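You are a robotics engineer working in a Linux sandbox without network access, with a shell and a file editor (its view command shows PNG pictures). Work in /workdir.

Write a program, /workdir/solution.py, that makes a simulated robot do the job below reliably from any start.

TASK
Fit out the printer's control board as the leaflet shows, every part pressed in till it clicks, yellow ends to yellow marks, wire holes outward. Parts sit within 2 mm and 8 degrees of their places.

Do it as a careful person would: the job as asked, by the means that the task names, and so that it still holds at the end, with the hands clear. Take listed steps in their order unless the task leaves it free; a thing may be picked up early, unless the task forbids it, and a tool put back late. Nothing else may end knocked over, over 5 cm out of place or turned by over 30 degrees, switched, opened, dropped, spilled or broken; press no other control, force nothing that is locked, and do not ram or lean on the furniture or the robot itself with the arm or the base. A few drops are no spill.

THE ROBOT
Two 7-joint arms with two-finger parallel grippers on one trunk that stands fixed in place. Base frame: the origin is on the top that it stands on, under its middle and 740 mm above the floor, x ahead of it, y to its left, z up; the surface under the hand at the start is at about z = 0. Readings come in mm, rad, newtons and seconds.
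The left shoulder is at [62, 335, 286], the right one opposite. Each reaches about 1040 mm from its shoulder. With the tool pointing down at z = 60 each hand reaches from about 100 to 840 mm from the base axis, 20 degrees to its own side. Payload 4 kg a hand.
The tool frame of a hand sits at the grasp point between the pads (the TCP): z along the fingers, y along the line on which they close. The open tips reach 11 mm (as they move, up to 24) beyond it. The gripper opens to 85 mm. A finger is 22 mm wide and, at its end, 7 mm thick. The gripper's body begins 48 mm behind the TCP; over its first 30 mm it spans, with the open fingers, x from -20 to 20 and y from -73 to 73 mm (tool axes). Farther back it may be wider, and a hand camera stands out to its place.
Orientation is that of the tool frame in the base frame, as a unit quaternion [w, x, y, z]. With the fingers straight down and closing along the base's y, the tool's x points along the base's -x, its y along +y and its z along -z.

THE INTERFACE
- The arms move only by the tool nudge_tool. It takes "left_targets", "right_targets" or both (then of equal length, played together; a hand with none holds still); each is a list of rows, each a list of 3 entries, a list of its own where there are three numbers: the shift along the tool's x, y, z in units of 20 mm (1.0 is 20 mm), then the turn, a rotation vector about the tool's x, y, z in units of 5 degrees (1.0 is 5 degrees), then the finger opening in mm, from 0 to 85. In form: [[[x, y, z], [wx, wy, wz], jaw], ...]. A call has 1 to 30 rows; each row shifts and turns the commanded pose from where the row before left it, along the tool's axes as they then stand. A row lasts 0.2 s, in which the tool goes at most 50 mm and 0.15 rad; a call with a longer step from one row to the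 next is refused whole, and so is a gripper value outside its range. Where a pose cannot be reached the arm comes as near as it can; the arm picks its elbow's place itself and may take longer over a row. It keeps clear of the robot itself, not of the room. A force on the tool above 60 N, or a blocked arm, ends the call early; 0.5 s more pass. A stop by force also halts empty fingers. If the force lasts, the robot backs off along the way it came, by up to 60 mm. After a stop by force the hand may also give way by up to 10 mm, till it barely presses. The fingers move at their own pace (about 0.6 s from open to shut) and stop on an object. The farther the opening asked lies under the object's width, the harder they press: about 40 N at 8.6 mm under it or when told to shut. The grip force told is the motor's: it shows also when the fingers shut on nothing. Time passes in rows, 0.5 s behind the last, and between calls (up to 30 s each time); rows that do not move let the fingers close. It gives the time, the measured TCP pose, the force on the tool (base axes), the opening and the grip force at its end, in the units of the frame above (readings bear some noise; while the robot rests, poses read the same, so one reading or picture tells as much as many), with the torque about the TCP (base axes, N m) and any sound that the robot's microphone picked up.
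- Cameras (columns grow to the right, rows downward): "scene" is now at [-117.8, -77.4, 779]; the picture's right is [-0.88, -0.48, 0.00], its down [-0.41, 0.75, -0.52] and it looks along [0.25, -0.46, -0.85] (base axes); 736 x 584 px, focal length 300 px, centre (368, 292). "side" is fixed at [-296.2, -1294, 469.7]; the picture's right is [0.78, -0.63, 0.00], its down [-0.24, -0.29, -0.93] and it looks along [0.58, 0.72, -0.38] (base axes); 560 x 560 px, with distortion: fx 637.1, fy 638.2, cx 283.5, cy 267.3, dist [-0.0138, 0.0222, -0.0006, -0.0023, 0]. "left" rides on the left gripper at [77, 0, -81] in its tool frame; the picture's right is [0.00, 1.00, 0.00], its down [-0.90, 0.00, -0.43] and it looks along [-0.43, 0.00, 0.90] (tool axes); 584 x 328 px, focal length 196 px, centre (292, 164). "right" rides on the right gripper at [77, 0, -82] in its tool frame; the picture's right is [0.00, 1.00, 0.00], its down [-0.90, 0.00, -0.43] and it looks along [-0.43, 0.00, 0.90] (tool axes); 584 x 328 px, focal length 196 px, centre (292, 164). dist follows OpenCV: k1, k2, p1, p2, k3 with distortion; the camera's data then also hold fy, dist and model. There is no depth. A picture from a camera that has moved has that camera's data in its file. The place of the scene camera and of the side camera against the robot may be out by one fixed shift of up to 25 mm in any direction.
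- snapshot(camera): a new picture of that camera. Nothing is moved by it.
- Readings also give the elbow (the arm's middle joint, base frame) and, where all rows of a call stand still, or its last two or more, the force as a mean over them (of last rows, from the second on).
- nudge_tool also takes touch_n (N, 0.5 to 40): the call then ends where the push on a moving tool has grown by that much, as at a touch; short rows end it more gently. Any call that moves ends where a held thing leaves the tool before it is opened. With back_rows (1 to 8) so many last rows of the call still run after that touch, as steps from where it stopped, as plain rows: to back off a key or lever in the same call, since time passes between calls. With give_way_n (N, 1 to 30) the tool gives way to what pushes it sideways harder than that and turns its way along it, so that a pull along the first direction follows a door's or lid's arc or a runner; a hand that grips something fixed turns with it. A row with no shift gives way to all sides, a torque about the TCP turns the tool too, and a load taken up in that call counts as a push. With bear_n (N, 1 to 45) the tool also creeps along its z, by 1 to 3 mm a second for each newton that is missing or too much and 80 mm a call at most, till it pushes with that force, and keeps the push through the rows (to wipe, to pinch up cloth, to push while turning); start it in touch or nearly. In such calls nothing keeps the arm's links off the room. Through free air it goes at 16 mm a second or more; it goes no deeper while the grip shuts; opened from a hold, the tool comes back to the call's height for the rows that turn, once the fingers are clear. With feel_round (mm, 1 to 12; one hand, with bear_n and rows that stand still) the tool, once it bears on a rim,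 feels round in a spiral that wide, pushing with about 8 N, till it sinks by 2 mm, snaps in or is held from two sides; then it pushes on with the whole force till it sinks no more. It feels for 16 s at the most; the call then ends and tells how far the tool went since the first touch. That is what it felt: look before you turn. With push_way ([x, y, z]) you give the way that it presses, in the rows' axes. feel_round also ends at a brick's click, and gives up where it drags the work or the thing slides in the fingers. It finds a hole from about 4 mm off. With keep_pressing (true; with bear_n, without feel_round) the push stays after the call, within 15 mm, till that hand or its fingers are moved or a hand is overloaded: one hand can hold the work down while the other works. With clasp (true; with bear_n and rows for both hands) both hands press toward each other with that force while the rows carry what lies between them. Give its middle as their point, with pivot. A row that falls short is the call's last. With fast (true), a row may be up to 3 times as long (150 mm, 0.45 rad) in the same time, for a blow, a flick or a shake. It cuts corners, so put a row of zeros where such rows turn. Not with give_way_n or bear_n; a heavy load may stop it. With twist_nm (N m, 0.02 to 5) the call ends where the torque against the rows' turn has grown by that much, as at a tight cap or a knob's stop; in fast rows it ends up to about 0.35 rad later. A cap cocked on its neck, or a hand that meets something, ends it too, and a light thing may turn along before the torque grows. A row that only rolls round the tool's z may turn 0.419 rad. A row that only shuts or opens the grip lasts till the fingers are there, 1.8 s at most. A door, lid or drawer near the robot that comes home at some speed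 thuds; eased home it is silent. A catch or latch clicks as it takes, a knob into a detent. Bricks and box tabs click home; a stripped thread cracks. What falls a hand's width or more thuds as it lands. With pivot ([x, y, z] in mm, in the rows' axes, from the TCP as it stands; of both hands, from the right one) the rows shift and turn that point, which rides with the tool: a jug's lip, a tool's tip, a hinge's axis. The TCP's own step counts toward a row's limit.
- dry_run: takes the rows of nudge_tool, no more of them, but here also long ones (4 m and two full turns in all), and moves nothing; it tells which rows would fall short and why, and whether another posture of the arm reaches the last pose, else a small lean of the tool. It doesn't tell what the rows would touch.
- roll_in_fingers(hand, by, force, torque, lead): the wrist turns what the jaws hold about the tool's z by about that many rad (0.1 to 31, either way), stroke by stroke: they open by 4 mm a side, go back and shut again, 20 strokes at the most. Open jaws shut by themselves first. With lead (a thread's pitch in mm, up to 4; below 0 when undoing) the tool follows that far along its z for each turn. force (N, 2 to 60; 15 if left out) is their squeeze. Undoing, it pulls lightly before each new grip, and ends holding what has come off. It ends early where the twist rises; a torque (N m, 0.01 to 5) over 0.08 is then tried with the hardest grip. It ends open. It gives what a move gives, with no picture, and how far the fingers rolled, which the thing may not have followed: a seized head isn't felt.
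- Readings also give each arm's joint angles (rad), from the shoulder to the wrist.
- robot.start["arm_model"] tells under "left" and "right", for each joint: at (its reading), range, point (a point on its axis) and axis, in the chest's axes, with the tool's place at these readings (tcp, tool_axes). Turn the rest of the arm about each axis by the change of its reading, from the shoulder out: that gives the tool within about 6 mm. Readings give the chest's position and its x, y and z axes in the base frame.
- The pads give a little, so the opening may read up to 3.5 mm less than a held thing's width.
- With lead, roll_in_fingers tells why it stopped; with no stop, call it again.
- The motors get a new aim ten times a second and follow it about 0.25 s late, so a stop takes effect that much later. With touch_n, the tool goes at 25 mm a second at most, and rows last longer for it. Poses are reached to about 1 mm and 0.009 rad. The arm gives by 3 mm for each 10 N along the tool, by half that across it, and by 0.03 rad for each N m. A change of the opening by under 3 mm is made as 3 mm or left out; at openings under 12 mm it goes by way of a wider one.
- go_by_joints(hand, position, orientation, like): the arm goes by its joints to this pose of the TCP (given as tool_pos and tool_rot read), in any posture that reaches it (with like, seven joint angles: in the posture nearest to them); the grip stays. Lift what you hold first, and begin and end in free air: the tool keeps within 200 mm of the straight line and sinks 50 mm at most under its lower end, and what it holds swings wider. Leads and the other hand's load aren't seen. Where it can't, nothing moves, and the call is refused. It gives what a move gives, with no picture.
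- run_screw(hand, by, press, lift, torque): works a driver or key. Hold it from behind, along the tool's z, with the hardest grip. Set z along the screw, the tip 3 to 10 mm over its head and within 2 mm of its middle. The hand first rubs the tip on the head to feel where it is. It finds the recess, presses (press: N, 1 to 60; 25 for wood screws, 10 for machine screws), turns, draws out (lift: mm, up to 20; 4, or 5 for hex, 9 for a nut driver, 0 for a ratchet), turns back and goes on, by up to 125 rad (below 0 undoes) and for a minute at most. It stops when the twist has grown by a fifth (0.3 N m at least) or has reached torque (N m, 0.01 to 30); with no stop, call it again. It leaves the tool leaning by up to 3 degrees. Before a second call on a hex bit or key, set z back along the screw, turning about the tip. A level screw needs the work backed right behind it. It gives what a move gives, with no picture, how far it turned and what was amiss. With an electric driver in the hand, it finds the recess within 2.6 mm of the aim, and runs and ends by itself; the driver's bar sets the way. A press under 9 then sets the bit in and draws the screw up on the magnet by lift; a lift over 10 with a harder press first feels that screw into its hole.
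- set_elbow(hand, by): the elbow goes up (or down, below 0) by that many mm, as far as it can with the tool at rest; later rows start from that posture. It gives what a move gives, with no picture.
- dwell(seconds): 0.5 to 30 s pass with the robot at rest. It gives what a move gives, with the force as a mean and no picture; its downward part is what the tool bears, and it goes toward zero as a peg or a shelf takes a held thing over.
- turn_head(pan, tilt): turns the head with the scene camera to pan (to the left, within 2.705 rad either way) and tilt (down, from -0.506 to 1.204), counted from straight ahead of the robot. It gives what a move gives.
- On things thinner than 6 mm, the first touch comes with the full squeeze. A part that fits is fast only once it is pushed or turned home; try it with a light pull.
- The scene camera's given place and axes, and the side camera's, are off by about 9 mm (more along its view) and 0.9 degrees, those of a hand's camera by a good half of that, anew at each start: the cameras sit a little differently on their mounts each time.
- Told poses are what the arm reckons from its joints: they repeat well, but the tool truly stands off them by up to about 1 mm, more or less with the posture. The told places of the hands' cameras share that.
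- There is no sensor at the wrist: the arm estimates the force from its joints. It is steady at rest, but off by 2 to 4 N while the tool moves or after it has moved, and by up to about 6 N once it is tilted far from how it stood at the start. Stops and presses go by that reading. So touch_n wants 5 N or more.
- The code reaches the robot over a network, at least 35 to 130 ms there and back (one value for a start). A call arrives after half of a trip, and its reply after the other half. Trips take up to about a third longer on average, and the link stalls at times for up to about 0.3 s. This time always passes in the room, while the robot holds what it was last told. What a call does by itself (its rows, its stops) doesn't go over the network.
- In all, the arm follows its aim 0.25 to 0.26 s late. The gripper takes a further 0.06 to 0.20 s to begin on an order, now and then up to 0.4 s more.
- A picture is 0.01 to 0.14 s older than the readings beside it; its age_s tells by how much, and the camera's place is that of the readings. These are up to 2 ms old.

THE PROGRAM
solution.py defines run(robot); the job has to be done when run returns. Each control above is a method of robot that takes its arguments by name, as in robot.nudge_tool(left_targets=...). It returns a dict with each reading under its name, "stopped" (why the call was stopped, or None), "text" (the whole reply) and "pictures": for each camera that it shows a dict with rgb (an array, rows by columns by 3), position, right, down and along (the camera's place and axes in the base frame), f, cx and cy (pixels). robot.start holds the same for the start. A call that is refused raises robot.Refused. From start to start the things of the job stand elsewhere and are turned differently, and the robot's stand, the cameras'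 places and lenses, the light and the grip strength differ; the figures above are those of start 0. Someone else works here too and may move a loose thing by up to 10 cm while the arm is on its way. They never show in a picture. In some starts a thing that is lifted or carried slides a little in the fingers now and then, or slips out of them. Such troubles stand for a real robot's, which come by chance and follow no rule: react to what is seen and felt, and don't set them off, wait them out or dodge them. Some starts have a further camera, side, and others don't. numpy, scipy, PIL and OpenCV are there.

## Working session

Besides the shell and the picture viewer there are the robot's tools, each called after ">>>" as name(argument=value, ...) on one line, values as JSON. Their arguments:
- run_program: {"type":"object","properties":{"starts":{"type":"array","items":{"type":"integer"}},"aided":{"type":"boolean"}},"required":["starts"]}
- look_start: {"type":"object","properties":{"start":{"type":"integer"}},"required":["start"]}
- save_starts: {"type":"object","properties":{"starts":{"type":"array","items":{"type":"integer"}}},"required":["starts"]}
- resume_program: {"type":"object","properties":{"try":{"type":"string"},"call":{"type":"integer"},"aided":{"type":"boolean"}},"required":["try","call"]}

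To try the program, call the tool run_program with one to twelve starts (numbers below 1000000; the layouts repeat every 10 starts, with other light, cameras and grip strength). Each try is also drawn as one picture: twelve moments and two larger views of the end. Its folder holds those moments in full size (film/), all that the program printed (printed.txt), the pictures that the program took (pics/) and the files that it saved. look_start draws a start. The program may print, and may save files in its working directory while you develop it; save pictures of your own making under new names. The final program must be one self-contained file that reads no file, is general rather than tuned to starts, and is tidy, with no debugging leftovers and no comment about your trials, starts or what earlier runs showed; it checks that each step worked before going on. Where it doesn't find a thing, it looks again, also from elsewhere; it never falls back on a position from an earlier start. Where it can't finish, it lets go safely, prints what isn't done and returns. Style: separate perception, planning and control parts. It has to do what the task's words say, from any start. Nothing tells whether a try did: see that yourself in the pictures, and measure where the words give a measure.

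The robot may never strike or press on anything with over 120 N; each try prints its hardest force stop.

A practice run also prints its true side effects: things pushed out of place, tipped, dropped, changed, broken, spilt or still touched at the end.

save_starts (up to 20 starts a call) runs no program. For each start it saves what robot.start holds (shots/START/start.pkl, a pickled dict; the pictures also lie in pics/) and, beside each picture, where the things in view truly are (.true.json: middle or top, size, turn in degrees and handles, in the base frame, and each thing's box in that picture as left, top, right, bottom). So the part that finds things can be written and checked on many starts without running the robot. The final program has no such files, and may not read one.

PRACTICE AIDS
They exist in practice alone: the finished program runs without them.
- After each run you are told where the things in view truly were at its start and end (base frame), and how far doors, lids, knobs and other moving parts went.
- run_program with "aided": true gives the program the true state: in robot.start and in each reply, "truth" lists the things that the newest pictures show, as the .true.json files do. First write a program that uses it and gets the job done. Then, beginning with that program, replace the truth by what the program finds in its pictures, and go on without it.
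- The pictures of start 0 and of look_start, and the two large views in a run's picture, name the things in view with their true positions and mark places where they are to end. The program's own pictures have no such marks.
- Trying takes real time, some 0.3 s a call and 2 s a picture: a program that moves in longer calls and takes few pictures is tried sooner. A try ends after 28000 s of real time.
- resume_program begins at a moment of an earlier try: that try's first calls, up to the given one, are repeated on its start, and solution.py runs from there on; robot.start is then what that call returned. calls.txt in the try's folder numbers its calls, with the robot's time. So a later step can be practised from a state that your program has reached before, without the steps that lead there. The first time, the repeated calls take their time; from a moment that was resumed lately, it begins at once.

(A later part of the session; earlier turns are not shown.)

```bash
cd /workdir && cat src/f_plan.py
```

```text
# ======================================================================================
# Planning: the arms, the room they move in, and ways through it
# ======================================================================================

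HANDS = ('left', 'right')
PAD_WIDTH, PAD_LENGTH, PAD_THICK = 22.0, 37.5, 7.0
CLUTTER_TOP = 62.0
HEAD_POST = np.array([(0, 0, 20, 58)] + [(x, 0, 88, 40) for x in (-90, -60, -30, 0, 25, 48)]
                     + [(25 - z / 4, 0, z, 27) for z in range(115, 700, 30)] + [(-160, 0, 780, 115)], float)


def finger_balls(gap):
    """The fingers with their links as balls (x, y, z, radius) in the tool frame."""
    y, z = gap / 2, tip_reach(gap)
    across = np.linspace(-11, 11, 7)
    balls = [(x, y + dy, z, 0) for x in across for dy in (0.8, PAD_THICK)]
    balls += [(x, y + dy, z - back, 0) for x in (-11, 11) for dy in (0.8, PAD_THICK) for back in (5, 10, 16, 23, 30, 37)]
    for side in (-1, 1):
        balls += [(5 * side, y + 7, z - 24, 6), (6 * side, y + 11, z - 34, 7), (12 * side, y + 7.5, z - 46, 8),
                  (9 * side, y + 25, z - 51, 8), (9 * side, 52 + y / 4, -62, 11), (9 * side, 50, -85, 14)]
    return np.vstack([balls, np.array(balls) * (1, -1, 1, 1)])


def hand_balls(gap):
    body = [(0, y, -69, 22) for y in (-24, 0, 24)] + [(0, 0, z, 43) for z in (-112, -145)]
    body += [(x, y, z, 13) for x, z in ((88, -84), (68, -95)) for y in (-11, 11)] + [(48, 0, -112, 16)]
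    body += [(x, y, z, 11) for x, z in ((-41, -88), (-51, -112)) for y in (-12, 12)]
    body += [(52, y, -166, 22) for y in (-26, 0, 26)] + [(0, 0, z, 45) for z in (-185, -225, -265, -309)]
    return np.vstack([finger_balls(gap), body])


def placed(balls, at):
    """Balls carried by one pose or by a stack of poses."""
    centres = balls[:, :3] @ np.swapaxes(at[..., :3, :3], -1, -2) + at[..., None, :3, 3]
    return np.concatenate([centres, np.broadcast_to(balls[:, 3:], centres.shape[:-1] + (1,))], -1)


class Solids:
    """Turned boxes, for asking how far balls keep clear of them."""

    def __init__(self, items=()):
        self.items = list(items)
        self.to_box = np.array([inverse(at) for at, _ in self.items], np.float32).reshape(-1, 4, 4)
        self.half = np.array([half for _, half in self.items], np.float32).reshape(-1, 3)

    def __add__(self, other):
        return Solids(self.items + other.items)

    @staticmethod
    def block(low, high, at=np.eye(4)):
        low, high = np.asarray(low, float), np.asarray(high, float)
        return Solids([(at @ shift((low + high) / 2), (high - low) / 2)])

    @staticmethod
    def of(shape, at):
        return Solids((at @ shift((low + high) / 2), (high - low) / 2)
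                      for low, high in zip(shape.low, shape.high) if min(high - low) > 0.8)

    def corners(self, margin=0.0):
        return np.array([apply(at, (2 * CORNER_BITS - 1) * (half + margin)) for at, half in self.items]).reshape(-1, 8, 3)

    def near(self, point, distance):
        if not self.items:
            return self
        return Solids(itertools.compress(self.items, self._distances(np.array([point]), slice(None))[0] < distance))

    def _distances(self, points, which):
        to_box = self.to_box[which]
        local = (points.astype(np.float32) @ to_box[:, :3, :3].reshape(-1, 3).T).reshape(len(points), -1, 3)
        out = np.abs(local + to_box[:, :3, 3]) - self.half[which]
        x, y, z = np.moveaxis(out, -1, 0)
        inside = np.minimum(np.maximum(np.maximum(x, y), z), 0)
        return np.sqrt(np.maximum(x, 0) ** 2 + np.maximum(y, 0) ** 2 + np.maximum(z, 0) ** 2) + inside

    def clearance(self, balls, enough=40.0):
        """For each ball the gap to the nearest box, up to `enough`."""
        flat = balls.reshape(-1, 4)
        out = np.full(len(flat), enough)
        if self.items and len(flat):
            middle = (flat[:, :3].min(0) + flat[:, :3].max(0)) / 2
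            span = (np.linalg.norm(flat[:, :3] - middle, axis=1) + flat[:, 3]).max()
            near = self._distances(middle[None], slice(None))[0] < span + enough
            for i in range(0, len(flat) if near.any() else 0, 4000):
                part = flat[i:i + 4000]
                out[i:i + 4000] = np.minimum(self._distances(part[:, :3], near).min(1) - part[:, 3], enough)
        return out.reshape(balls.shape[:-1])


def ball_gaps(a, b):
    """Least gap between the sets of balls a[..., n, 4] and b[..., m, 4]."""
    d = a[..., :, None, :3] - b[..., None, :, :3]
    return (np.sqrt((d * d).sum(-1)) - a[..., :, None, 3] - b[..., None, :, 3]).min((-1, -2))


class Chain:
    """Kinematics of one arm, from the robot's own model of it. It stands on a round column with a square heel."""

    SWIVELS = np.radians([-70, -50, -32, -15, 0, 15, 32, 50, 70])

    def __init__(self, model, chest):
        points = np.vstack([model['point'], model['tcp']]).astype(float)
        axes, tool = np.array(model['axis'], float), np.array(model['tool_axes']).T
        for i, angle in enumerate(model['at']):
            rot = Rotation.from_rotvec(-unit(axes[i]) * angle).as_matrix()
            points[i + 1:] = (points[i + 1:] - points[i]) @ rot.T + points[i]
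            axes[i + 1:], tool = axes[i + 1:] @ rot.T, rot @ tool
        self.points, self.axes, self.tool = points + chest, np.round(axes), np.round(tool)
        self.limits = np.array(model['range'])
        self.shoulder = np.r_[self.points[0, :2], self.points[1, 2]]
        self.upper, self.fore, self.wrist = np.diff(self.points[1::2, 2])
        self.column = np.array([(*self.shoulder[:2], z, 47) for z in range(0, 150, 21)]
                               + [(*self.shoulder[:2], z, 58) for z in (185, 235, 286)], float)
        self.heel = np.array([(self.shoulder[0] - 36, self.shoulder[1] + y, z, 19) for y in (-23, 23) for z in range(0, 121, 15)])
        self._cross = [np.cross(np.eye(3), axis) for axis in self.axes]

    def forward(self, q):
        """Joint points, joint axes and tool poses for a stack of postures."""
        q = np.atleast_2d(q)
        rot, points, axes = np.tile(np.eye(3), (len(q), 1, 1)), [np.tile(self.points[0], (len(q), 1))], []
        for i, k in enumerate(self._cross):
            axes.append(rot @ self.axes[i])
            rot = rot @ (np.eye(3) + np.sin(q[:, i, None, None]) * k + (1 - np.cos(q[:, i, None, None])) * (k @ k))
            points.append(points[-1] + rot @ (self.points[i + 1] - self.points[i]))
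        tools = np.tile(np.eye(4), (len(q), 1, 1))
        tools[:, :3, :3], tools[:, :3, 3] = rot @ self.tool, points[-1]
        return np.stack(points, 1), np.stack(axes, 1), tools

    def refine(self, q, goal, rounds=3):
        """Nearby postures that reach the goal, and which of them do."""
        q = np.atleast_2d(q)
        for i in range(rounds + 1):
            points, axes, tools = self.forward(q)
            spin = goal[..., :3, :3] @ np.swapaxes(tools[:, :3, :3], 1, 2)
            miss = np.c_[(goal[..., :3, 3] - points[:, 7]) / 300, Rotation.from_matrix(spin).as_rotvec()]
            if i < rounds:
                j = np.concatenate([np.cross(axes, points[:, 7:] - points[:, :7]) / 300, axes], 2)
                q = q + (j @ np.linalg.solve(np.swapaxes(j, 1, 2) @ j + 1e-4 * np.eye(6), miss[..., None]))[..., 0]
        return q, np.abs(miss).max(1) < 0.004

    def give(self, q):
        """The matrix that takes a force on the tool to how far the springy joints let it move."""
        points, axes, _ = self.forward(q)
        levers = np.cross(axes[0, :6], points[0, 7] - points[0, :6])
        return 0.45e-6 * levers.T @ levers + 0.05 * np.eye(3)

    def slack(self, q):
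        """Distance of each posture from the nearest joint limit, or from a stretched elbow."""
        return np.minimum(np.minimum(q - self.limits[:, 0], self.limits[:, 1] - q).min(-1), q[..., 3] - 0.2)

    def wrist_slack(self, tools):
        """How far the wrist stays inside its range of distances from the shoulder."""
        d = np.linalg.norm(tools[..., :3, 3] - self.wrist * tools[..., :3, 2] - self.shoulder, axis=-1)
        return np.minimum(d - 264, self.upper + self.fore - 12 - d)

    def in_range(self, points):
        return np.abs(np.linalg.norm(points[:, :2] - self.shoulder[:2], axis=1) - 410) < 290

    def postures(self, goal):
        """Elbow-up postures for a tool pose."""
        if self.wrist_slack(goal) < 0:
            return np.zeros((0, 7))
        line = goal[:3, 3] - self.wrist * goal[:3, 2] - self.shoulder
        d, n = np.linalg.norm(line), unit(line)
        up = unit(EZ - n[2] * n)
        along = (self.upper ** 2 - self.fore ** 2 + d * d) / (2 * d)
        elbow = along * n + np.sqrt(self.upper ** 2 - along ** 2) * (
            np.cos(self.SWIVELS)[:, None] * up + np.sin(self.SWIVELS)[:, None] * np.cross(n, up))
        upper, fore = elbow / self.upper, (line - elbow) / self.fore
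        hinge = np.cross(upper, fore)
        hinge /= np.linalg.norm(hinge, axis=1, keepdims=True)
        shoulder, forearm = (np.stack([np.cross(hinge, z), hinge, z], 2) for z in (upper, fore))
        wrist = np.swapaxes(forearm, 1, 2) @ goal[:3, :3] @ self.tool.T

        def zyz(m, s):
            return np.c_[np.arctan2(s * m[:, 1, 2], s * m[:, 0, 2]), s * np.arccos(np.clip(m[:, 2, 2], -1, 1)),
                         np.arctan2(s * m[:, 2, 1], -s * m[:, 2, 0])]
        bend = np.arccos((upper * fore).sum(1))
        q = np.vstack([np.c_[zyz(shoulder, a), bend, zyz(wrist, b)] for a in (1, -1) for b in (1, -1)])
        q = q * self.axes.sum(1)
        q = q[(self.slack(q) > 0) & (np.abs(q[:, 2]) < 2.0)]
        if len(q):
            q, reached = self.refine(q, goal)
            q = q[reached & (self.slack(q) > 0.05)]
        return q

    def split(self, start, goal):
        """Postures on the straight way in joint space, between which the tool strays little."""
        q = np.linspace(start, goal, 9)
        at = self.forward(q)[0][:, 7]
        stray = np.linalg.norm(at - np.linspace(at[0], at[-1], 9), axis=1).max()
        if stray < 110 and at[:, 2].min() > at[[0, -1], 2].min() - 25 and np.abs(goal - start).max() < 2.6:
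            return [goal]
        via = max(q[[4, 3, 5]], key=lambda posture: min(self.bend(posture), 0.2))
        return self.split(start, via) + self.split(via, goal)

    @staticmethod
    def bend(q):
        """How far shoulder and wrist are from straight, where a pose no longer tells the posture."""
        return np.minimum(np.abs(q[..., 1]), np.abs(q[..., 5]))

    def link_balls(self, points):
        """Upper arm and forearm as balls, for a stack of joint points."""
        balls = [np.c_[points[:, a] + s * (points[:, b] - points[:, a]), np.full(len(points), r)]
                 for a, b, s, r in [(1, 3, s, 54) for s in (.25, .42, .6, .8)] + [(1, 3, 1, 66)]
                 + [(3, 5, s, 50) for s in (.2, .4, .6, .8)] + [(3, 5, 1, 58)]]
        return np.stack(balls, 1)


class Motion:
    """Ways for one arm past the furniture, the things on the bench, the robot's body and the other arm."""

    random = np.random.default_rng(0)
    BEHIND = Solids.block((-900, -5, 0), (-40, 5, 1500)) + Solids.block((-900, -1500, 0), (-420, 1500, 1500))
    HIGHEST_TOOL = 720

    def __init__(self, chain, furniture, clutter, other_arm, gap, load=None):
        self.chain, self.furniture, self.clutter, self.other = chain, furniture + self.BEHIND, clutter, other_arm
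        hand = hand_balls(gap)
        tips = np.array([(x, s * (gap / 2 + 3.5), tip_reach(gap) - back, 8)
                         for x in (-6, 6) for s in (-1, 1) for back in (4, 16, 30)])
        self.hand = np.vstack([hand[hand[:, 3] > 7], tips] + ([] if load is None else [load]))

    def arm_room(self, q):
        """Least gap of the upper arm and forearm to anything."""
        points, _, tools = self.chain.forward(q)
        links = self.chain.link_balls(points)
        hand = placed(self.hand[self.hand[:, 2] > -250], tools)
        return np.min([self.furniture.clearance(links).min(1), (links[..., 2] - links[..., 3]).min(1) - 50,
                       ball_gaps(links, self.other), ball_gaps(links[:, 6:], self.chain.column),
                       ball_gaps(hand, links[:, :3])], axis=0)

    def hand_room(self, tools, low=False):
        """Least gap of the hand; unless it works `low`, it has to stay above all that lies on the bench."""
        hand = placed(self.hand, np.asarray(tools))
        height = (hand[..., 2] - hand[..., 3]).min(1)
        below = np.minimum(height, self.clutter.clearance(hand).min(1)) if low else height - CLUTTER_TOP
        return np.min([self.furniture.clearance(hand).min(1), ball_gaps(hand, self.other),
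                       ball_gaps(hand, self.chain.column), below], axis=0)

    def room(self, q):
        tools = self.chain.forward(q)[2]
        return np.min([self.arm_room(q), self.hand_room(tools), self.HIGHEST_TOOL - tools[:, 2, 3]], axis=0)

    def awkward(self, q, margin=0):
        """How awkward each posture is; infinite if it leaves the arm less room than the margin."""
        room = self.arm_room(q) if len(q) else np.zeros(0)
        return (np.where(room > margin, 1 - room / 40, np.inf) + 10 * np.maximum(0, 0.3 - self.chain.slack(q))
                + 3 * np.maximum(0, 0.3 - self.chain.bend(q)) + 3 * np.maximum(0, np.abs(q[:, 4]) - 1.7))

    def awkwardness(self, goal, margin=10):
        """Of the best posture for a pose; infinite if there is none."""
        return self.awkward(self.chain.postures(goal), margin).min(initial=np.inf)

    def ranked(self, goal, q_now):
        """Postures for a pose, the best first."""
        q = self.chain.postures(goal)
        if not len(q):
            return q
        cost = self.awkward(q, 10) + np.abs(q - q_now) @ (0.25, 0.25, 0.25, 0.25, 0.25, 0.25, 0.06) - self.chain.forward(q)[0][:, 3, 2] / 80
        return q[np.argsort(cost)[:np.isfinite(cost).sum()]]

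    def follow(self, q, tools):
        """The posture at the end of a list of tool poses, or None where the arm can't keep up."""
        out, least = [q], min(0.03, self.chain.slack(q) - 0.03)
        for tool in tools:
            q, reached = self.chain.refine(q, tool)
            if not reached[0] or self.chain.slack(q)[0] < least or np.abs(q[0] - out[-1]).max() > 0.6:
                return None
            out.append(q[0])
        room = self.arm_room(np.array(out))
        return out[-1] if room.min() > min(3, room[0] - 8) else None

    def line_free(self, a, b, margin=10):
        """Whether the hand can go straight from a to b, never much nearer to things than at its ends."""
        tools = np.array([a] + straight(a, b, 8))
        room = self.hand_room(tools, low=True)
        away = 2.5 * np.arange(len(tools))
        need = np.minimum(margin, np.minimum(room[0] - 1.5 + away, room[-1] - 1.5 + away[::-1]))
        return bool((room >= need).all())

    def way_out(self, tool, q):
        """A pose above the clutter that the hand reaches in a straight line, with its posture."""
        if self.hand_room([tool])[0] > 18:
            return tool, q
        ways = [EZ, unit(EZ - tool[:3, 2]), -tool[:3, 2]]
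        ways += [unit(EZ + slope * turn(EZ, a)[:3, 0]) for slope in (0.5, 1.5) for a in range(0, 360, 45)]
        lengths = np.arange(10, 190, 10)
        for need in (22, 12):
            for way in ways:
                ends = np.array([shift(way * length) @ tool for length in lengths])
                free = ends[self.hand_room(ends) > need]
                if len(free) and self.line_free(tool, free[0]):
                    end = self.follow(q, straight(tool, free[0]))
                    if end is not None:
                        return free[0], end
        return None

    def plan(self, tool, q, goal):
        """Legs from here to the goal: ('line', pose) or ('swing', postures). None if there is no way."""
        mm, degrees = apart(tool, goal)
        if mm < 280 and degrees < 50 and self.line_free(tool, goal):
            end = self.follow(q, straight(tool, goal))
            if end is not None and (self.chain.slack(end) > 0.15 or mm + degrees < 40):
                return [('line', goal)]
        leave = self.way_out(tool, q)
        for posture in self.ranked(goal, q)[:6] if leave else ():
            arrive = self.way_out(goal, posture)
            route = arrive and self.route(leave[1], arrive[1])
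            if route:
                return [('line', leave[0])] * (leave[0] is not tool) + [('swing', route), ('line', goal)]
        return None

    def _open(self, a, b, needs):
        """Whether the straight way between two postures is free; less room is asked near its given ends."""
        q = np.linspace(a, b, int(np.abs(b - a).max() / 0.06) + 2)
        need = np.min([room + 60 * np.abs(q - end).max(1) for end, room in needs] + [np.full(len(q), 25)], axis=0)
        return bool((self.room(q[::4]) >= need[::4]).all() and (self.room(q) >= need).all())

    def _detours(self, start, goal):
        """Postures to try on the way: first with the hand farther out and higher, then ever wider at random."""
        for out, share in itertools.product((1, 2, 3, 4), (0.5, 0.05, 0.95)):
            q = start + share * (goal - start)
            yield q - np.array([0, 0.1, 0, 0.15, 0, 0, 0]) * out
            yield q - np.array([0.2 * np.sign(q[0]), 0.05, 0.25 * q[2], 0.15, 0, 0, 0]) * out
        for spread in np.linspace(0.15, 1.3, 150):
            yield start + self.random.uniform(0, 1) * (goal - start) + self.random.normal(0, spread, 7)

    def route(self, start, goal):
        """Postures from start to goal with free straight ways between them, or None."""
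        needs = [(q, min(room, 25) - 8) for q, room in zip((start, goal), self.room(np.array([start, goal])))]
        if self._open(start, goal, needs):
            return [goal]
        trees = [[[start]], [[goal]]]
        for q in self._detours(start, goal):
            q = np.clip(q, self.chain.limits[:, 0] + 0.1, self.chain.limits[:, 1] - 0.1)
            if self.chain.slack(q) < 0.05 or self.chain.bend(q) < 0.12 or self.room(q)[0] < 28:
                continue
            links = []
            for tree in trees:
                nearest = sorted(tree, key=lambda branch: np.abs(branch[-1] - q).sum())[:2]
                parent = next((branch for branch in nearest if self._open(branch[-1], q, needs)), None)
                if parent:
                    tree.append(parent + [q])
                    links.append(parent)
            if len(links) == 2:
                return self._shortened(links[0] + [q] + links[1][::-1], needs)[1:]
        return None

    def _shortened(self, route, needs):
        for i in range(len(route) - 2, 0, -1):
            if self._open(route[i - 1], route[i + 1], needs):
                del route[i]
        return route


class Carriage:
    """Ways for a hand that holds a part: low and over the open bench, where the part is not lost if it slips."""

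    ROOM, FLOOR, OPEN = 20.0, 18.0, 110.0

    def __init__(self, motion, board):
        self.motion, self.chain, self.plate = motion, motion.chain, Solids.of(PLATE, board)
        self.posts = np.vstack([self.chain.column[:1], motion.other[motion.other[:, 2] < 30]])

    def _room(self, tools):
        hand = placed(self.motion.hand, tools)
        return np.minimum(self.motion.hand_room(tools, low=True), (hand[..., 2] - hand[..., 3]).min(1) - self.FLOOR)

    def _needs(self, tools):
        """The room asked for along a way; less near its ends, which are given."""
        way, (first, last) = way_along(tools[:, :3, 3]), self._room(tools[[0, -1]]) - 2
        return np.minimum(self.ROOM, np.minimum(first + 0.3 * way, last + 0.3 * (way[-1] - way)))

    def _course(self, q):
        """The tool's place and the joints' angles on one scale."""
        return np.c_[self.chain.forward(q)[2][:, :3, 3], 110 * q]

    def _terms(self, q, needs):
        """For each posture, what should change evenly along the way and what should be small."""
        tools = self.chain.forward(q)[2]
        under = np.c_[tools[:, :2, 3], np.full(len(q), 10), np.zeros(len(q))]
        edges = np.minimum(self.motion.furniture.clearance(under, self.OPEN), under[:, 0] - XS[0] - 20)
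        lacks = np.c_[0.6 * (self.OPEN - edges), 0.5 * (60 - ball_gaps(under[:, None], self.posts)), 0.4 * (25 - self.plate.clearance(under)),
                      5 * (needs - self._room(tools)), 3 * (30 - self.motion.arm_room(q)), 250 * (0.3 - self.chain.slack(q))]
        return self._course(q), np.c_[0.4 * tools[:, 2, 3], np.maximum(lacks, 0)]

    def _shortfall(self, q):
        """By how much the hand lacks room, at the worst, where it goes straight from posture to posture."""
        tools = self.chain.forward(q)[2]
        tools = np.array([tools[0]] + through(tools, 8))
        return (self._needs(tools) - self._room(tools)).max()

    def _relaxed(self, q, warily):
        """The postures between the first and the last one, moved to where the terms are least; `warily`, by free ways only."""
        count, damping = len(q), 300.0
        needs = self._needs(self.chain.forward(q)[2])
        steps = np.kron(np.diff(np.eye(count), axis=0), np.eye(10))

        def misfit(even, small):
            return np.r_[steps @ even.ravel(), small.ravel()]
        left = misfit(*self._terms(q, needs))
        for _ in range(10):
            probes = (q[:, None] + 0.004 * np.r_[np.zeros((1, 7)), np.eye(7)]).reshape(-1, 7)
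            even, small = (block_diag(*np.swapaxes(t[:, 1:] - t[:, :1], 1, 2) / 0.004)[:, 7:-7]
                           for t in (terms.reshape(count, 8, -1) for terms in self._terms(probes, np.repeat(needs, 8))))
            slope = np.vstack([steps @ even, small])
            for _ in range(6):
                step = np.linalg.solve(slope.T @ slope + damping * np.eye(slope.shape[1]), -slope.T @ left)
                tried = q + np.pad(step, 7).reshape(-1, 7)
                new = misfit(*self._terms(tried, needs))
                if new @ new < left @ left and not (warily and self._shortfall(tried) > max(self._shortfall(q), 6)):
                    q, left, damping = tried, new, damping / 2
                    break
                damping *= 5
            else:
                break
        return q

    def _spread(self, postures):
        """Postures evenly along the way through the given ones."""
        q = np.vstack([np.linspace(a, b, 20) for a, b in zip(postures, postures[1:])])
        way = way_along(self._course(q))
        shares = np.linspace(0, way[-1], int(np.clip(way[-1] / 35, 6, 30)))
        return np.array([np.interp(shares, way, joint) for joint in q.T]).T

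    def ways(self, tool, q, goal):
        """Stacks of postures that lead to the goal, the shortest first."""
        motion, routes = self.motion, []
        leave = motion.way_out(tool, q)
        for posture in motion.ranked(goal, q)[:12] if leave else ():
            if len(routes) < 3 and all(np.abs(posture - other[-1]).max() > 1.3 for other in routes):
                arrive = motion.way_out(goal, posture)
                route = arrive and motion.route(leave[1], arrive[1])
                routes += [self._spread([q, leave[1], *route, posture])] if route else []
        routes.sort(key=lambda route: way_along(self._course(route))[-1] + 150 * motion.awkward(route[-1:])[0])
        for warily, route in itertools.product((False, True), routes):
            route = self._relaxed(self._spread(self._relaxed(route, warily)), warily)
            if self._shortfall(route) < 8 and motion.arm_room(route).min() > min(motion.arm_room(q)[0], 10) - 8:
                yield route
```

```bash
cd /workdir && cat src/g_moves.py
```

```text
# ======================================================================================
# Planning: moves that take a part from where it lies to its seat
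# ======================================================================================

PICK_OPENING, NARROW_OPENING, RELEASE_OPENING = 6.0, 2.5, 2.5
EXTRA_MOVE = 3.0
YAWS = np.array([turn(EZ, a) for a in range(0, 360, 15)])


@dataclass(eq=False)
class Part:
    """A part on the bench. Till it is read from near by it has no kind: it is the blob seen from `distance`.

    It is `checked` once it has been looked at for its own sake where it is now, and `sure` if that left no doubt.
    """
    pose: np.ndarray = None
    size: np.ndarray = None
    likeness: dict = None
    distance: float = np.inf
    kind: Kind = None
    seat: Seat = None
    checked: bool = False
    sure: bool = False
    failures: list = field(default_factory=list)

    def take(self, blob):
        self.pose, self.size, self.kind, self.distance = blob.pose, blob.size, None, blob.distance
        self.likeness = {kind: blob.likeness(kind) for kind in KINDS}
        return self

    def forget(self):
        """Keeps only that something lies here."""
        if self.kind:
            (x, y), size, angle = cv2.minAreaRect(self.hull[:, :2].astype(np.float32))
            z = 9 + np.clip(self.hull[:, 2].min(), 0, HOLDER.high[0, 2]) if self.centre[2] < BOARD_HEIGHT else self.centre[2]
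            self.pose, self.size = shift(x, y, z) @ turn(EZ, angle + 90 * (size[0] > size[1])), np.sort(size)
            self.likeness = {kind: float(kind is self.kind) for kind in KINDS}
        self.kind, self.seat, self.distance, self.checked, self.sure = None, None, np.inf, False, False

    @property
    def name(self):
        return self.kind.name if self.kind else 'unread part'

    @property
    def hull(self):
        if self.kind:
            return apply(self.pose, self.kind.hull)
        return apply(self.pose, np.where(CORNER_BITS, np.r_[self.size / 2, 3], np.r_[-self.size / 2, -9]))

    @property
    def bulk(self):
        """Points spread through the part's body; of an unread part through its lowest layer."""
        low, high = self.kind.body.outline[[0, -1]] if self.kind else (np.r_[-self.size / 2.5, -9], np.r_[self.size / 2.5, -3])
        return apply(self.pose, low + (high - low) * np.array(list(itertools.product(np.arange(0.1, 1, 0.2), repeat=3))))

    @property
    def centre(self):
        return apply(self.pose, self.kind.middle) if self.kind else self.pose[:3, 3]

    @property
    def long(self):
        return self.kind is BRIDGE if self.kind else self.size[1] > LONGEST_SMALL_PART

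    def may_be(self, kind, least, behind):
        """Whether it is of this kind; or, if unread, so much like it and at most so much more like another."""
        return self.kind is kind if self.kind else self.likeness[kind] > max(least, max(self.likeness.values()) - behind)

    def fills_place_of(self, other):
        """Whether another entry can only be this part once more."""
        if self.long and other.long:
            return np.linalg.norm(self.centre - other.centre) < 90
        return not other.long and self.solids().clearance(np.r_[other.centre, 0] - [(0, 0, 0, 0), (0, 0, 5, 0)]).min() < 0

    def solids(self):
        if self.kind is None:
            half = self.size / 2 + 3
            return Solids.block((*-half, -9), (*half, 31 if self.long else 15), self.pose)
        if self.seat or self.long:
            return Solids.of(self.kind.body, self.pose)
        return Solids.block(self.kind.shape.outline[0] - 0.7, self.kind.shape.outline[-1] + 0.7, self.pose)


@dataclass
class Bench:
    """All that is known of the bench: tall furniture, the board, the holders, the parts and bare spots."""
    furniture: Solids
    board: np.ndarray = None
    holders: list = field(default_factory=list)
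    parts: list = field(default_factory=list)
    spots: np.ndarray = None

    def loose(self):
        return [part for part in self.parts if not part.seat]

    def seated(self):
        return [part for part in self.parts if part.seat]

    def is_filled(self, seat):
        return any(part.seat is seat for part in self.parts)

    def clutter(self, without=None):
        groups = [part.solids() for part in self.parts if part is not without] + [Solids.of(HOLDER, at) for at in self.holders]
        if self.board is not None:
            groups += [Solids.of(PLATE, self.board), Solids.of(BOARD, self.board)]
        return Solids(item for solids in groups for item in solids.items)

    def board_shape(self, without=None):
        return board_with(tuple(part.seat for part in self.seated() if part is not without))

    def backdrops(self, kind):
        """Grounds to show a held part against, as (points, what to keep off): the pink holders for a pale part, else bare top."""
        top = np.c_[self.spots, np.zeros(len(self.spots))], self.clutter() + self.furniture
        if not kind.pale or not self.holders:
            return [top]
        points = np.vstack([apply(at, [(0, y, HOLDER.high[0, 2]) for y in (-30, 0, 30)]) for at in self.holders])
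        return [(points, replace(self, holders=[]).clutter()), top]

    def holder_round(self, part):
        """The holder in whose slots a part sticks, if any."""
        points = np.c_[part.hull, np.zeros(len(part.hull))]
        return next((at for at in self.holders if part.kind and Solids.of(HOLDER, at).clearance(points).min() < -2.5), None)

    def beside_board(self, point, distance):
        return bool(Solids.of(PLATE, self.board).clearance(np.r_[point[:2], 2, 0], 999)[()] < distance)

    def scenery(self, part):
        """What has to be drawn behind a part that lies on the board or close to it."""
        return [(PLATE, self.board), (self.board_shape(part), self.board)] * self.beside_board(part.centre, 100 if part.long else 30)


@dataclass
class Move:
    """One pick and place: the part goes from `start` to `end`, into the seat if one is given."""
    hand: str
    grasp: Grasp
    start: np.ndarray
    end: np.ndarray
    cost: float
    seat: Seat = None
    opening: float = PICK_OPENING
    rough: bool = False


def bench_top(at):
    """The top near a pose. The finger tips may come closer to it than to other things."""
    return Solids.block((-160, -160, -30), (160, 160, -1.1), shift(at[0, 3], at[1, 3], 0))


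def hover_over(tools):
    return shift(0, 0, 4) @ tools @ shift(0, 0, -32)


def ways_in(tools):
    """The poses that a hand passes when it takes or leaves a part: there, drawn back and lifted."""
    return tools, hover_over(tools), shift(0, 0, 32) @ tools


def way_up(part, clutter):
    """Shifts, one after the other, that lift a lying part without catching it under something."""
    points = np.vstack([part.hull, part.solids().corners().reshape(-1, 3)]) if part.long else part.hull
    near = clutter.near(part.centre, np.linalg.norm(points - part.centre, axis=1).max() + 45)

    def depth(aside):
        way = np.vstack([np.linspace((0, 0, 0), aside, 12), aside + np.arange(1, 35)[:, None] * EZ])
        return np.maximum(0.6 - near.clearance(np.c_[points, np.zeros(len(points))] + np.c_[way, np.zeros(len(way))][:, None]).min(1), 0).sum()
    sides = [np.zeros(3)] + [turn(EZ, a)[:3, 0] * mm + (0, 0, 1.5) for mm in (5, 10, 16) for a in range(0, 360, 45)]
    aside = min(sides, key=lambda side: depth(side) + 0.3 * np.linalg.norm(side))
    return [aside] * bool(aside.any()) + [45 * EZ]


def steadying_poses(motion, holder, point):
    """Tool poses in which shut fingers hold a holder down, as near to a point of it as the other arm allows."""
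    leans = np.array([(a, lean, b) for a in range(0, 360, 30) for lean in (15, 35, 55) for b in range(0, 360, 90)])
    turns = np.array([turn(EZ, a) @ turn(EY, lean) @ tool_pointing(b, 0) for a, lean, b in leans])
    tips = placed(finger_balls(0), turns)
    turns[:, :3, 3] = -tips[np.arange(len(tips)), tips[..., 2].argmin(1), :3]
    rated, side = [], np.sign(apply(inverse(holder), point)[0])
    for spot in apply(holder, [(side * x, y, HOLDER.high[0, 2]) for x in (5, 22) for y in range(-66, 67, 22)]):
        tools = shift(spot) @ turns
        gaps = ball_gaps(placed(motion.hand, tools), motion.other)
        costs = np.linalg.norm(spot - point) / 15 + leans[:, 1] / 25 + np.maximum(50 - gaps, 0) / 6
        fits = (gaps > 20) & (motion.hand_room(shift(0, 0, 25) @ tools, low=True) > 15) & (motion.chain.wrist_slack(tools) > 15)
        rated += zip(costs[fits], tools[fits])
    rated = [(cost + motion.awkwardness(tool, 15), tool) for cost, tool in sorted(rated, key=lambda way: way[0])[:300]]
    return [tool for cost, tool in sorted(rated, key=lambda way: way[0]) if np.isfinite(cost)]


def has_room(tool, gap, clutter, margin=0.0):
    """Whether the hand fits at a pose, and on its way back from there."""
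    tools = np.array([blend(tool, hover_over(tool), share) for share in (0, 0.2, 0.4)])
    return bool(clutter.clearance(placed(hand_balls(gap), tools)).min() > margin)


def release_opening(tool, width, clutter):
    """How far each finger may open in a seat."""
    return next((opening for opening in (6.0, 5.0, 4.0) if has_room(tool, width + 2 * opening, clutter, 1.8)), RELEASE_OPENING)


def body_balls(gap):
    balls = hand_balls(gap)
    return balls[balls[:, 3] > 0]


def clears_top(tool, gap):
    balls = placed(body_balls(gap), tool)
    return (balls[:, 2] - balls[:, 3]).min() > 3


def both_ways(found):
    return [grasp for one in found for grasp in (one, one.flipped())]


@functools.lru_cache(maxsize=None)
def turnovers(kind, first, second):
    """Grasps that take a part from one of its rests to another, on the open bench."""
    rests = kind.steady_rests[first], kind.steady_rests[second]
    found = grasps(kind, [(rest, bench_top(rest), PICK_OPENING) for rest in rests])
    return [g for g in both_ways(found) if all(clears_top(rest @ g.tool, g.handle.width + 12) for rest in rests)]


class Planner:
    """Judges holds on one part, and spots for it."""

    def __init__(self, bench, motions, hand_costs, part):
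        self.bench, self.motions, self.hand_costs = bench, motions, hand_costs
        self.part, self.kind, self.clutter = part, part.kind, bench.clutter(without=part)
        self.holder = bench.holder_round(part)
        self.posts = np.vstack([HEAD_POST] + [motion.chain.column for motion in motions.values()])

    def strain(self, hand, tools, gap, least=7.0):
        """For tool poses, a cost that grows as the hand gets cramped; infinite where it doesn't fit."""
        motion, out = self.motions[hand], np.full(len(tools), np.inf)
        slack = np.min([motion.chain.wrist_slack(at) for at in ways_in(tools)], axis=0)
        keep = np.flatnonzero(slack > 0)
        if len(keep):
            body = body_balls(gap)
            balls = np.concatenate([placed(body, tools[keep]), placed(body[body[:, 3] > 10], hover_over(tools[keep]))], 1)
            low = np.minimum(self.clutter.clearance(balls, 12).min(1), (balls[..., 2] - balls[..., 3]).min(1))
            tall = np.minimum(self.bench.furniture.clearance(balls).min(1), ball_gaps(balls, motion.other))
            tall = np.minimum(tall, ball_gaps(balls, motion.chain.column))
            cost = sum(np.maximum(1 - room / ample, 0) ** 2 for room, ample in ((low, 8), (tall, 35), (slack[keep], 30)))
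            out[keep] = np.where((low > 1.5) & (tall > least), 2 * cost, np.inf)
        return out

    def effort(self, hand, tool):
        """A cost for the arm's posture at a grasp and over it; infinite where it has none."""
        cost = 0.0
        for at in ways_in(tool):
            cost += self.motions[hand].awkwardness(at) / 4.5 if np.isfinite(cost) else 0
        return cost

    def _own_cost(self, hand, grasp):
        """A grasp's cost, raised where one like it has failed on this part."""
        like = [move for move in self.part.failures if move and move.hand == hand and apart(move.grasp.tool, grasp.tool)[1] < 14]
        return grasp.cost + self.hand_costs[hand] + 1.5 * len(like) + (0 if self.holder is None else self._pull_cost(hand, grasp))

    def _pull_cost(self, hand, grasp):
        """A part is pulled out of a holder upright, by the ends of its base, with room left for the other hand on the holder."""
        tool, inward = self.part.pose @ grasp.tool, unit((self.holder[:3, 3] - self.part.centre) * (1, 1, 0))
        bulk = apply(tool, [(0, 0, -150), CAMERA_MOUNT[:3, 3]]) - self.part.centre
        by_base = grasp.handle.axis == 0 and grasp.handle.low[2] == 0
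        across = inward @ self.motions[hand].chain.shoulder > 0
        return 4 + (bulk @ inward).max() / 15 + tilt_of(tool) / 3 + 30 * (not by_base) + 6 * across

    def _spots(self):
        """Bare points with room round them, from the board outward."""
        spots = np.c_[self.bench.spots, np.zeros((len(self.bench.spots), 2))]
        room = (self.clutter + self.bench.furniture).clearance(spots + (0, 0, 8, 0), 150)
        spots = spots[(room > (30 if self.part.long else 40)) & (ball_gaps(spots[:, None], self.posts) > 55), :3]
        return spots[np.argsort(np.linalg.norm(spots - self.bench.board[:3, 3], axis=1))]

    def _places(self, hand, grasp, rest, balls):
        """Poses on the open bench at which a hand can let go of the part, and their costs. `rest` is one over the origin."""
        spots = self._spots[self.motions[hand].chain.in_range(self._spots)]
        if not len(spots):
            return np.zeros((0, 4, 4)), np.zeros(0)
        poses = np.concatenate([shift(spot) @ YAWS @ rest for spot in spots[np.unique(np.geomspace(1, len(spots), 36).astype(int) - 1)]])
        balls = placed(balls, poses)
        room = np.minimum((self.clutter + self.bench.furniture).clearance(balls).min(1), ball_gaps(balls, self.posts) - 10)
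        cost = np.where(room > 14, np.linalg.norm(poses[:, :2, 3] - self.bench.board[:2, 3], axis=1) / 500, np.inf)
        cost += self.strain(hand, poses @ grasp.tool, grasp.handle.width + 2 * PICK_OPENING)
        return poses[np.isfinite(cost)], cost[np.isfinite(cost)]


class ShiftPlanner(Planner):
    """Finds a rough hold on a small part that offers no clean grasp, or is hard to read, and an open spot to take it to."""

    HOLDS = np.array(list(itertools.product(range(-70, 71, 10), (-12, 0, 12), (-10, -5, 0, 5, 10), (1.5, 4, 8))))
    TOOLS = np.array([tool_pointing(0, lean) @ turn(EX, roll) @ shift(across, 0, deep) for lean, roll, across, deep in HOLDS])
    COSTS = (HOLDS[:, 0] / 50) ** 2 + np.abs(HOLDS[:, 1]) / 8 + np.abs(HOLDS[:, 2]) / 20

    def _holds(self, opening, least):
        """Rated (cost, hand, grasp) with the fingers round the part, closing in any level direction."""
        part, rated, bulk = self.part, [], self.part.bulk
        middle = bulk.mean(0)
        near = self.clutter.near(middle, 120)
        for yaw in YAWS:
            extent = (part.hull - middle) @ yaw[:3, 1]
            width = np.ptp(extent)
            tools = shift(middle) @ yaw @ shift(0, extent.min() + width / 2, 0) @ self.TOOLS @ shift(0, 0, -tip_reach(0.7 * width))
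            tips = np.vstack([finger_balls(0.7 * width), finger_balls(width + 2 * opening)])
            tools[:, 2, 3] += np.maximum(0.8 - placed(tips, tools)[..., 2].min(1), 0)
            between = (bulk - tools[:, None, :3, 3]) @ tools[:, :3, :3]
            covered = ((np.abs(between[..., 0]) < PAD_WIDTH / 2) & (between[..., 2] < tip_reach(0.7 * width))).mean(1)
            costs = np.where(covered > 0.13, self.COSTS + width / 10 + 4 * (1 - covered) ** 2, np.inf)
            keep = np.flatnonzero(np.isfinite(costs))
            if len(keep):
                balls = np.concatenate([placed(finger_balls(gap), tools[keep]) for gap in (width + 2 * opening, 0.85 * width)]
                                       + [placed(finger_balls(width + 2 * opening), hover_over(tools[keep]) @ shift(0, 0, 20))], 1)
                costs[keep] += margin_cost(near.clearance(balls, 4).min(1))
            for hand in HANDS:
                total = costs.copy()
                total[np.isfinite(costs)] += self.strain(hand, tools[np.isfinite(costs)], width + 2 * opening, least)
                found = [Grasp(Handle(1, (0, 0, 0), (0, width, 0)), inverse(part.pose) @ tools[i], total[i])
                         for i in np.argsort(total)[:16:3] if np.isfinite(total[i])]
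                rated += [(self._own_cost(hand, grasp), hand, grasp) for grasp in found]
        return sorted(rated, key=lambda hold: hold[0])

    def next_move(self):
        part, best = self.part, None
        rest = shift(-part.centre[0], -part.centre[1], -part.hull[:, 2].min()) @ part.pose
        for opening, least in ((PICK_OPENING, 7), (NARROW_OPENING, 7), (NARROW_OPENING, 1)):
            for cost, hand, grasp in self._holds(opening, least):
                if best and cost > best.cost - 1.5:
                    break
                cost += self.effort(hand, part.pose @ grasp.tool)
                if np.isinf(cost):
                    continue
                lifted = shift(0, 0, max(0, 1 - placed(finger_balls(0.7 * grasp.handle.width), rest @ grasp.tool)[:, 2].min())) @ rest
                poses, costs = self._places(hand, grasp, lifted, np.array([(*apply(inverse(part.pose), part.centre), 18)]))
                for i in np.argsort(costs)[:6]:
                    total = cost + costs[i] + self.effort(hand, poses[i] @ grasp.tool)
                    if total < (best.cost if best else np.inf):
                        best = Move(hand, grasp, part.pose, poses[i], total, None, opening, True)
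            if best:
                break
        return best


class MovePlanner(Planner):
    """Finds the next move of a part that has been read: into its seat, or to a spot where it can be taken better."""

    def __init__(self, bench, motions, hand_costs, part, seat):
        super().__init__(bench, motions, hand_costs, part)
        self.seat, self.goals = seat, [bench.board @ seat.pose @ turn(EZ, a) for a in (0, 180)[:1 + self.kind.reversible]]
        self.fitted = Solids(item for other in bench.seated() for item in other.solids().items)

    def _rate(self, hand, found, at, opening):
        tools = np.array([at @ grasp.tool for grasp in found]).reshape(-1, 4, 4)
        widths = np.array([grasp.handle.width for grasp in found])
        costs = np.zeros(len(found))
        for width in set(widths):
            costs[widths == width] = self.strain(hand, tools[widths == width], width + 2 * opening)
        return costs

    def _options(self, found, ends, hand, count):
        """A hand's best few (cost, grasp) that fit at all the ends (pose, opening)."""
        costs = np.array([self._own_cost(hand, grasp) for grasp in found]) + sum(self._rate(hand, found, *end) for end in ends)
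        best = []
        for i in np.argsort(costs):
            if np.isinf(costs[i]) or len(best) == count and costs[i] > best[-1][0] - 0.3:
                break
            cost = costs[i] + sum(self.effort(hand, at @ found[i].tool) for at, _ in ends)
            if np.isfinite(cost):
                best = sorted(best + [(cost, found[i])], key=lambda option: option[0])[:count]
        return best

    def _here(self, opening):
        return self.part.pose, self.clutter + bench_top(self.part.pose), opening

    def _seating(self, start, goal):
        """The grasps that take the part from a start (pose, solids, opening) into the seat."""
        return both_ways(grasps(self.kind, [start, (goal, self.clutter, RELEASE_OPENING)], self.fitted))

    def _stretch(self, hand):
        """A cost for pressing the part in with an arm that is stretched far, and so gives much."""
        return max(np.linalg.norm((self.goals[0][:3, 3] - self.motions[hand].chain.shoulder)[:2]) - 750, 0) / 40

    def _direct(self, opening):
        moves = []
        for goal in self.goals:
            found = self._seating(self._here(opening), goal)
            for hand in HANDS:
                for cost, grasp in self._options(found, [(self.part.pose, opening), (goal, RELEASE_OPENING)], hand, 1):
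                    moves.append(Move(hand, grasp, self.part.pose, goal, cost + self._stretch(hand), self.seat, opening))
        return min(moves, key=lambda move: move.cost, default=None)

    def _onward(self):
        """For each steady rest the best ways on from it: (cost to the end, hand, grasp)."""
        rests = self.kind.steady_rests
        ways = [[] for _ in rests]
        for rest, out in zip(rests, ways):
            for goal in self.goals:
                found = self._seating((rest, bench_top(rest), PICK_OPENING), goal)
                found = [g for g in found if clears_top(rest @ g.tool, g.handle.width + 12)]
                out += [(cost + self._stretch(hand), hand, grasp) for hand in HANDS
                        for cost, grasp in self._options(found, [(goal, RELEASE_OPENING)], hand, 3)]
        finish = [min(out, key=lambda way: way[0], default=None) for out in ways]
        for first, second in itertools.product(range(len(rests)), repeat=2):
            if finish[second]:
                cost, hand, _ = finish[second]
                ways[first] += [(cost + EXTRA_MOVE + g.cost, hand, g) for g in turnovers(self.kind, first, second)[:3]]
        return [sorted(out, key=lambda way: way[0])[:7] for out in ways]

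    def _set_down(self, hand, grasp, rest, ways):
        """The best (cost, pose) for laying the part down so that one of the ways on can follow."""
        poses, cost = self._places(hand, grasp, rest, self.kind.balls())
        if not len(poses):
            return None
        best = None
        for onward, next_hand, next_grasp in ways:
            if best and onward + cost.min() > best[0] - 0.2:
                break
            total = cost + onward + sum(self.strain(next_hand, turned @ next_grasp.tool, next_grasp.handle.width + 12) / 2
                                        for turned in (poses @ shift(-3, -3, 0), poses @ shift(3, 3, 0)))
            for i in np.argsort(total)[:10]:
                least = best[0] - 0.1 if best else np.inf
                if total[i] < least:
                    total[i] += self.effort(hand, poses[i] @ grasp.tool) + self.effort(next_hand, poses[i] @ next_grasp.tool)
                if total[i] < least:
                    best = total[i], poses[i]
        return best

    def _staged(self, opening, to_beat):
        firsts, best = [], None
        for rest, ways in zip(self.kind.steady_rests, self._onward):
            if ways and EXTRA_MOVE + ways[0][0] < to_beat:
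                found = both_ways(grasps(self.kind, [self._here(opening), (rest, bench_top(rest), PICK_OPENING)]))
                found = [g for g in found if clears_top(rest @ g.tool, g.handle.width + 12)]
                for hand in HANDS:
                    firsts += [(EXTRA_MOVE + cost, hand, grasp, rest, ways)
                               for cost, grasp in self._options(found, [(self.part.pose, opening)], hand, 2)]
        for cost, hand, grasp, rest, ways in sorted(firsts, key=lambda first: first[0] + first[4][0][0]):
            if cost + ways[0][0] > (best.cost - 0.6 if best else to_beat):
                break
            place = self._set_down(hand, grasp, rest, ways)
            if place and cost + place[0] < (best.cost if best else to_beat):
                best = Move(hand, grasp, self.part.pose, place[1], cost + place[0], None, opening)
        return best

    def move_aside(self):
        """A move that takes the part out of another's way."""
        return self._staged(PICK_OPENING, np.inf) or self._staged(NARROW_OPENING, np.inf)

    def next_move(self):
        """A part that doesn't lie flat on the bench is laid down there first, where its pose can be read finely."""
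        flat = resting(self.kind, self.part.pose, [0.0, HOLDER.high[0, 2]], 2) is not None
        for opening in (PICK_OPENING, NARROW_OPENING):
            direct = self._direct(opening)
            if direct and not flat:
                direct.cost += 2 * EXTRA_MOVE
            if direct and direct.cost < EXTRA_MOVE + 1:
                return direct
            move = self._staged(opening, direct.cost if direct else np.inf) or direct
            if move:
                return move
        return None
```

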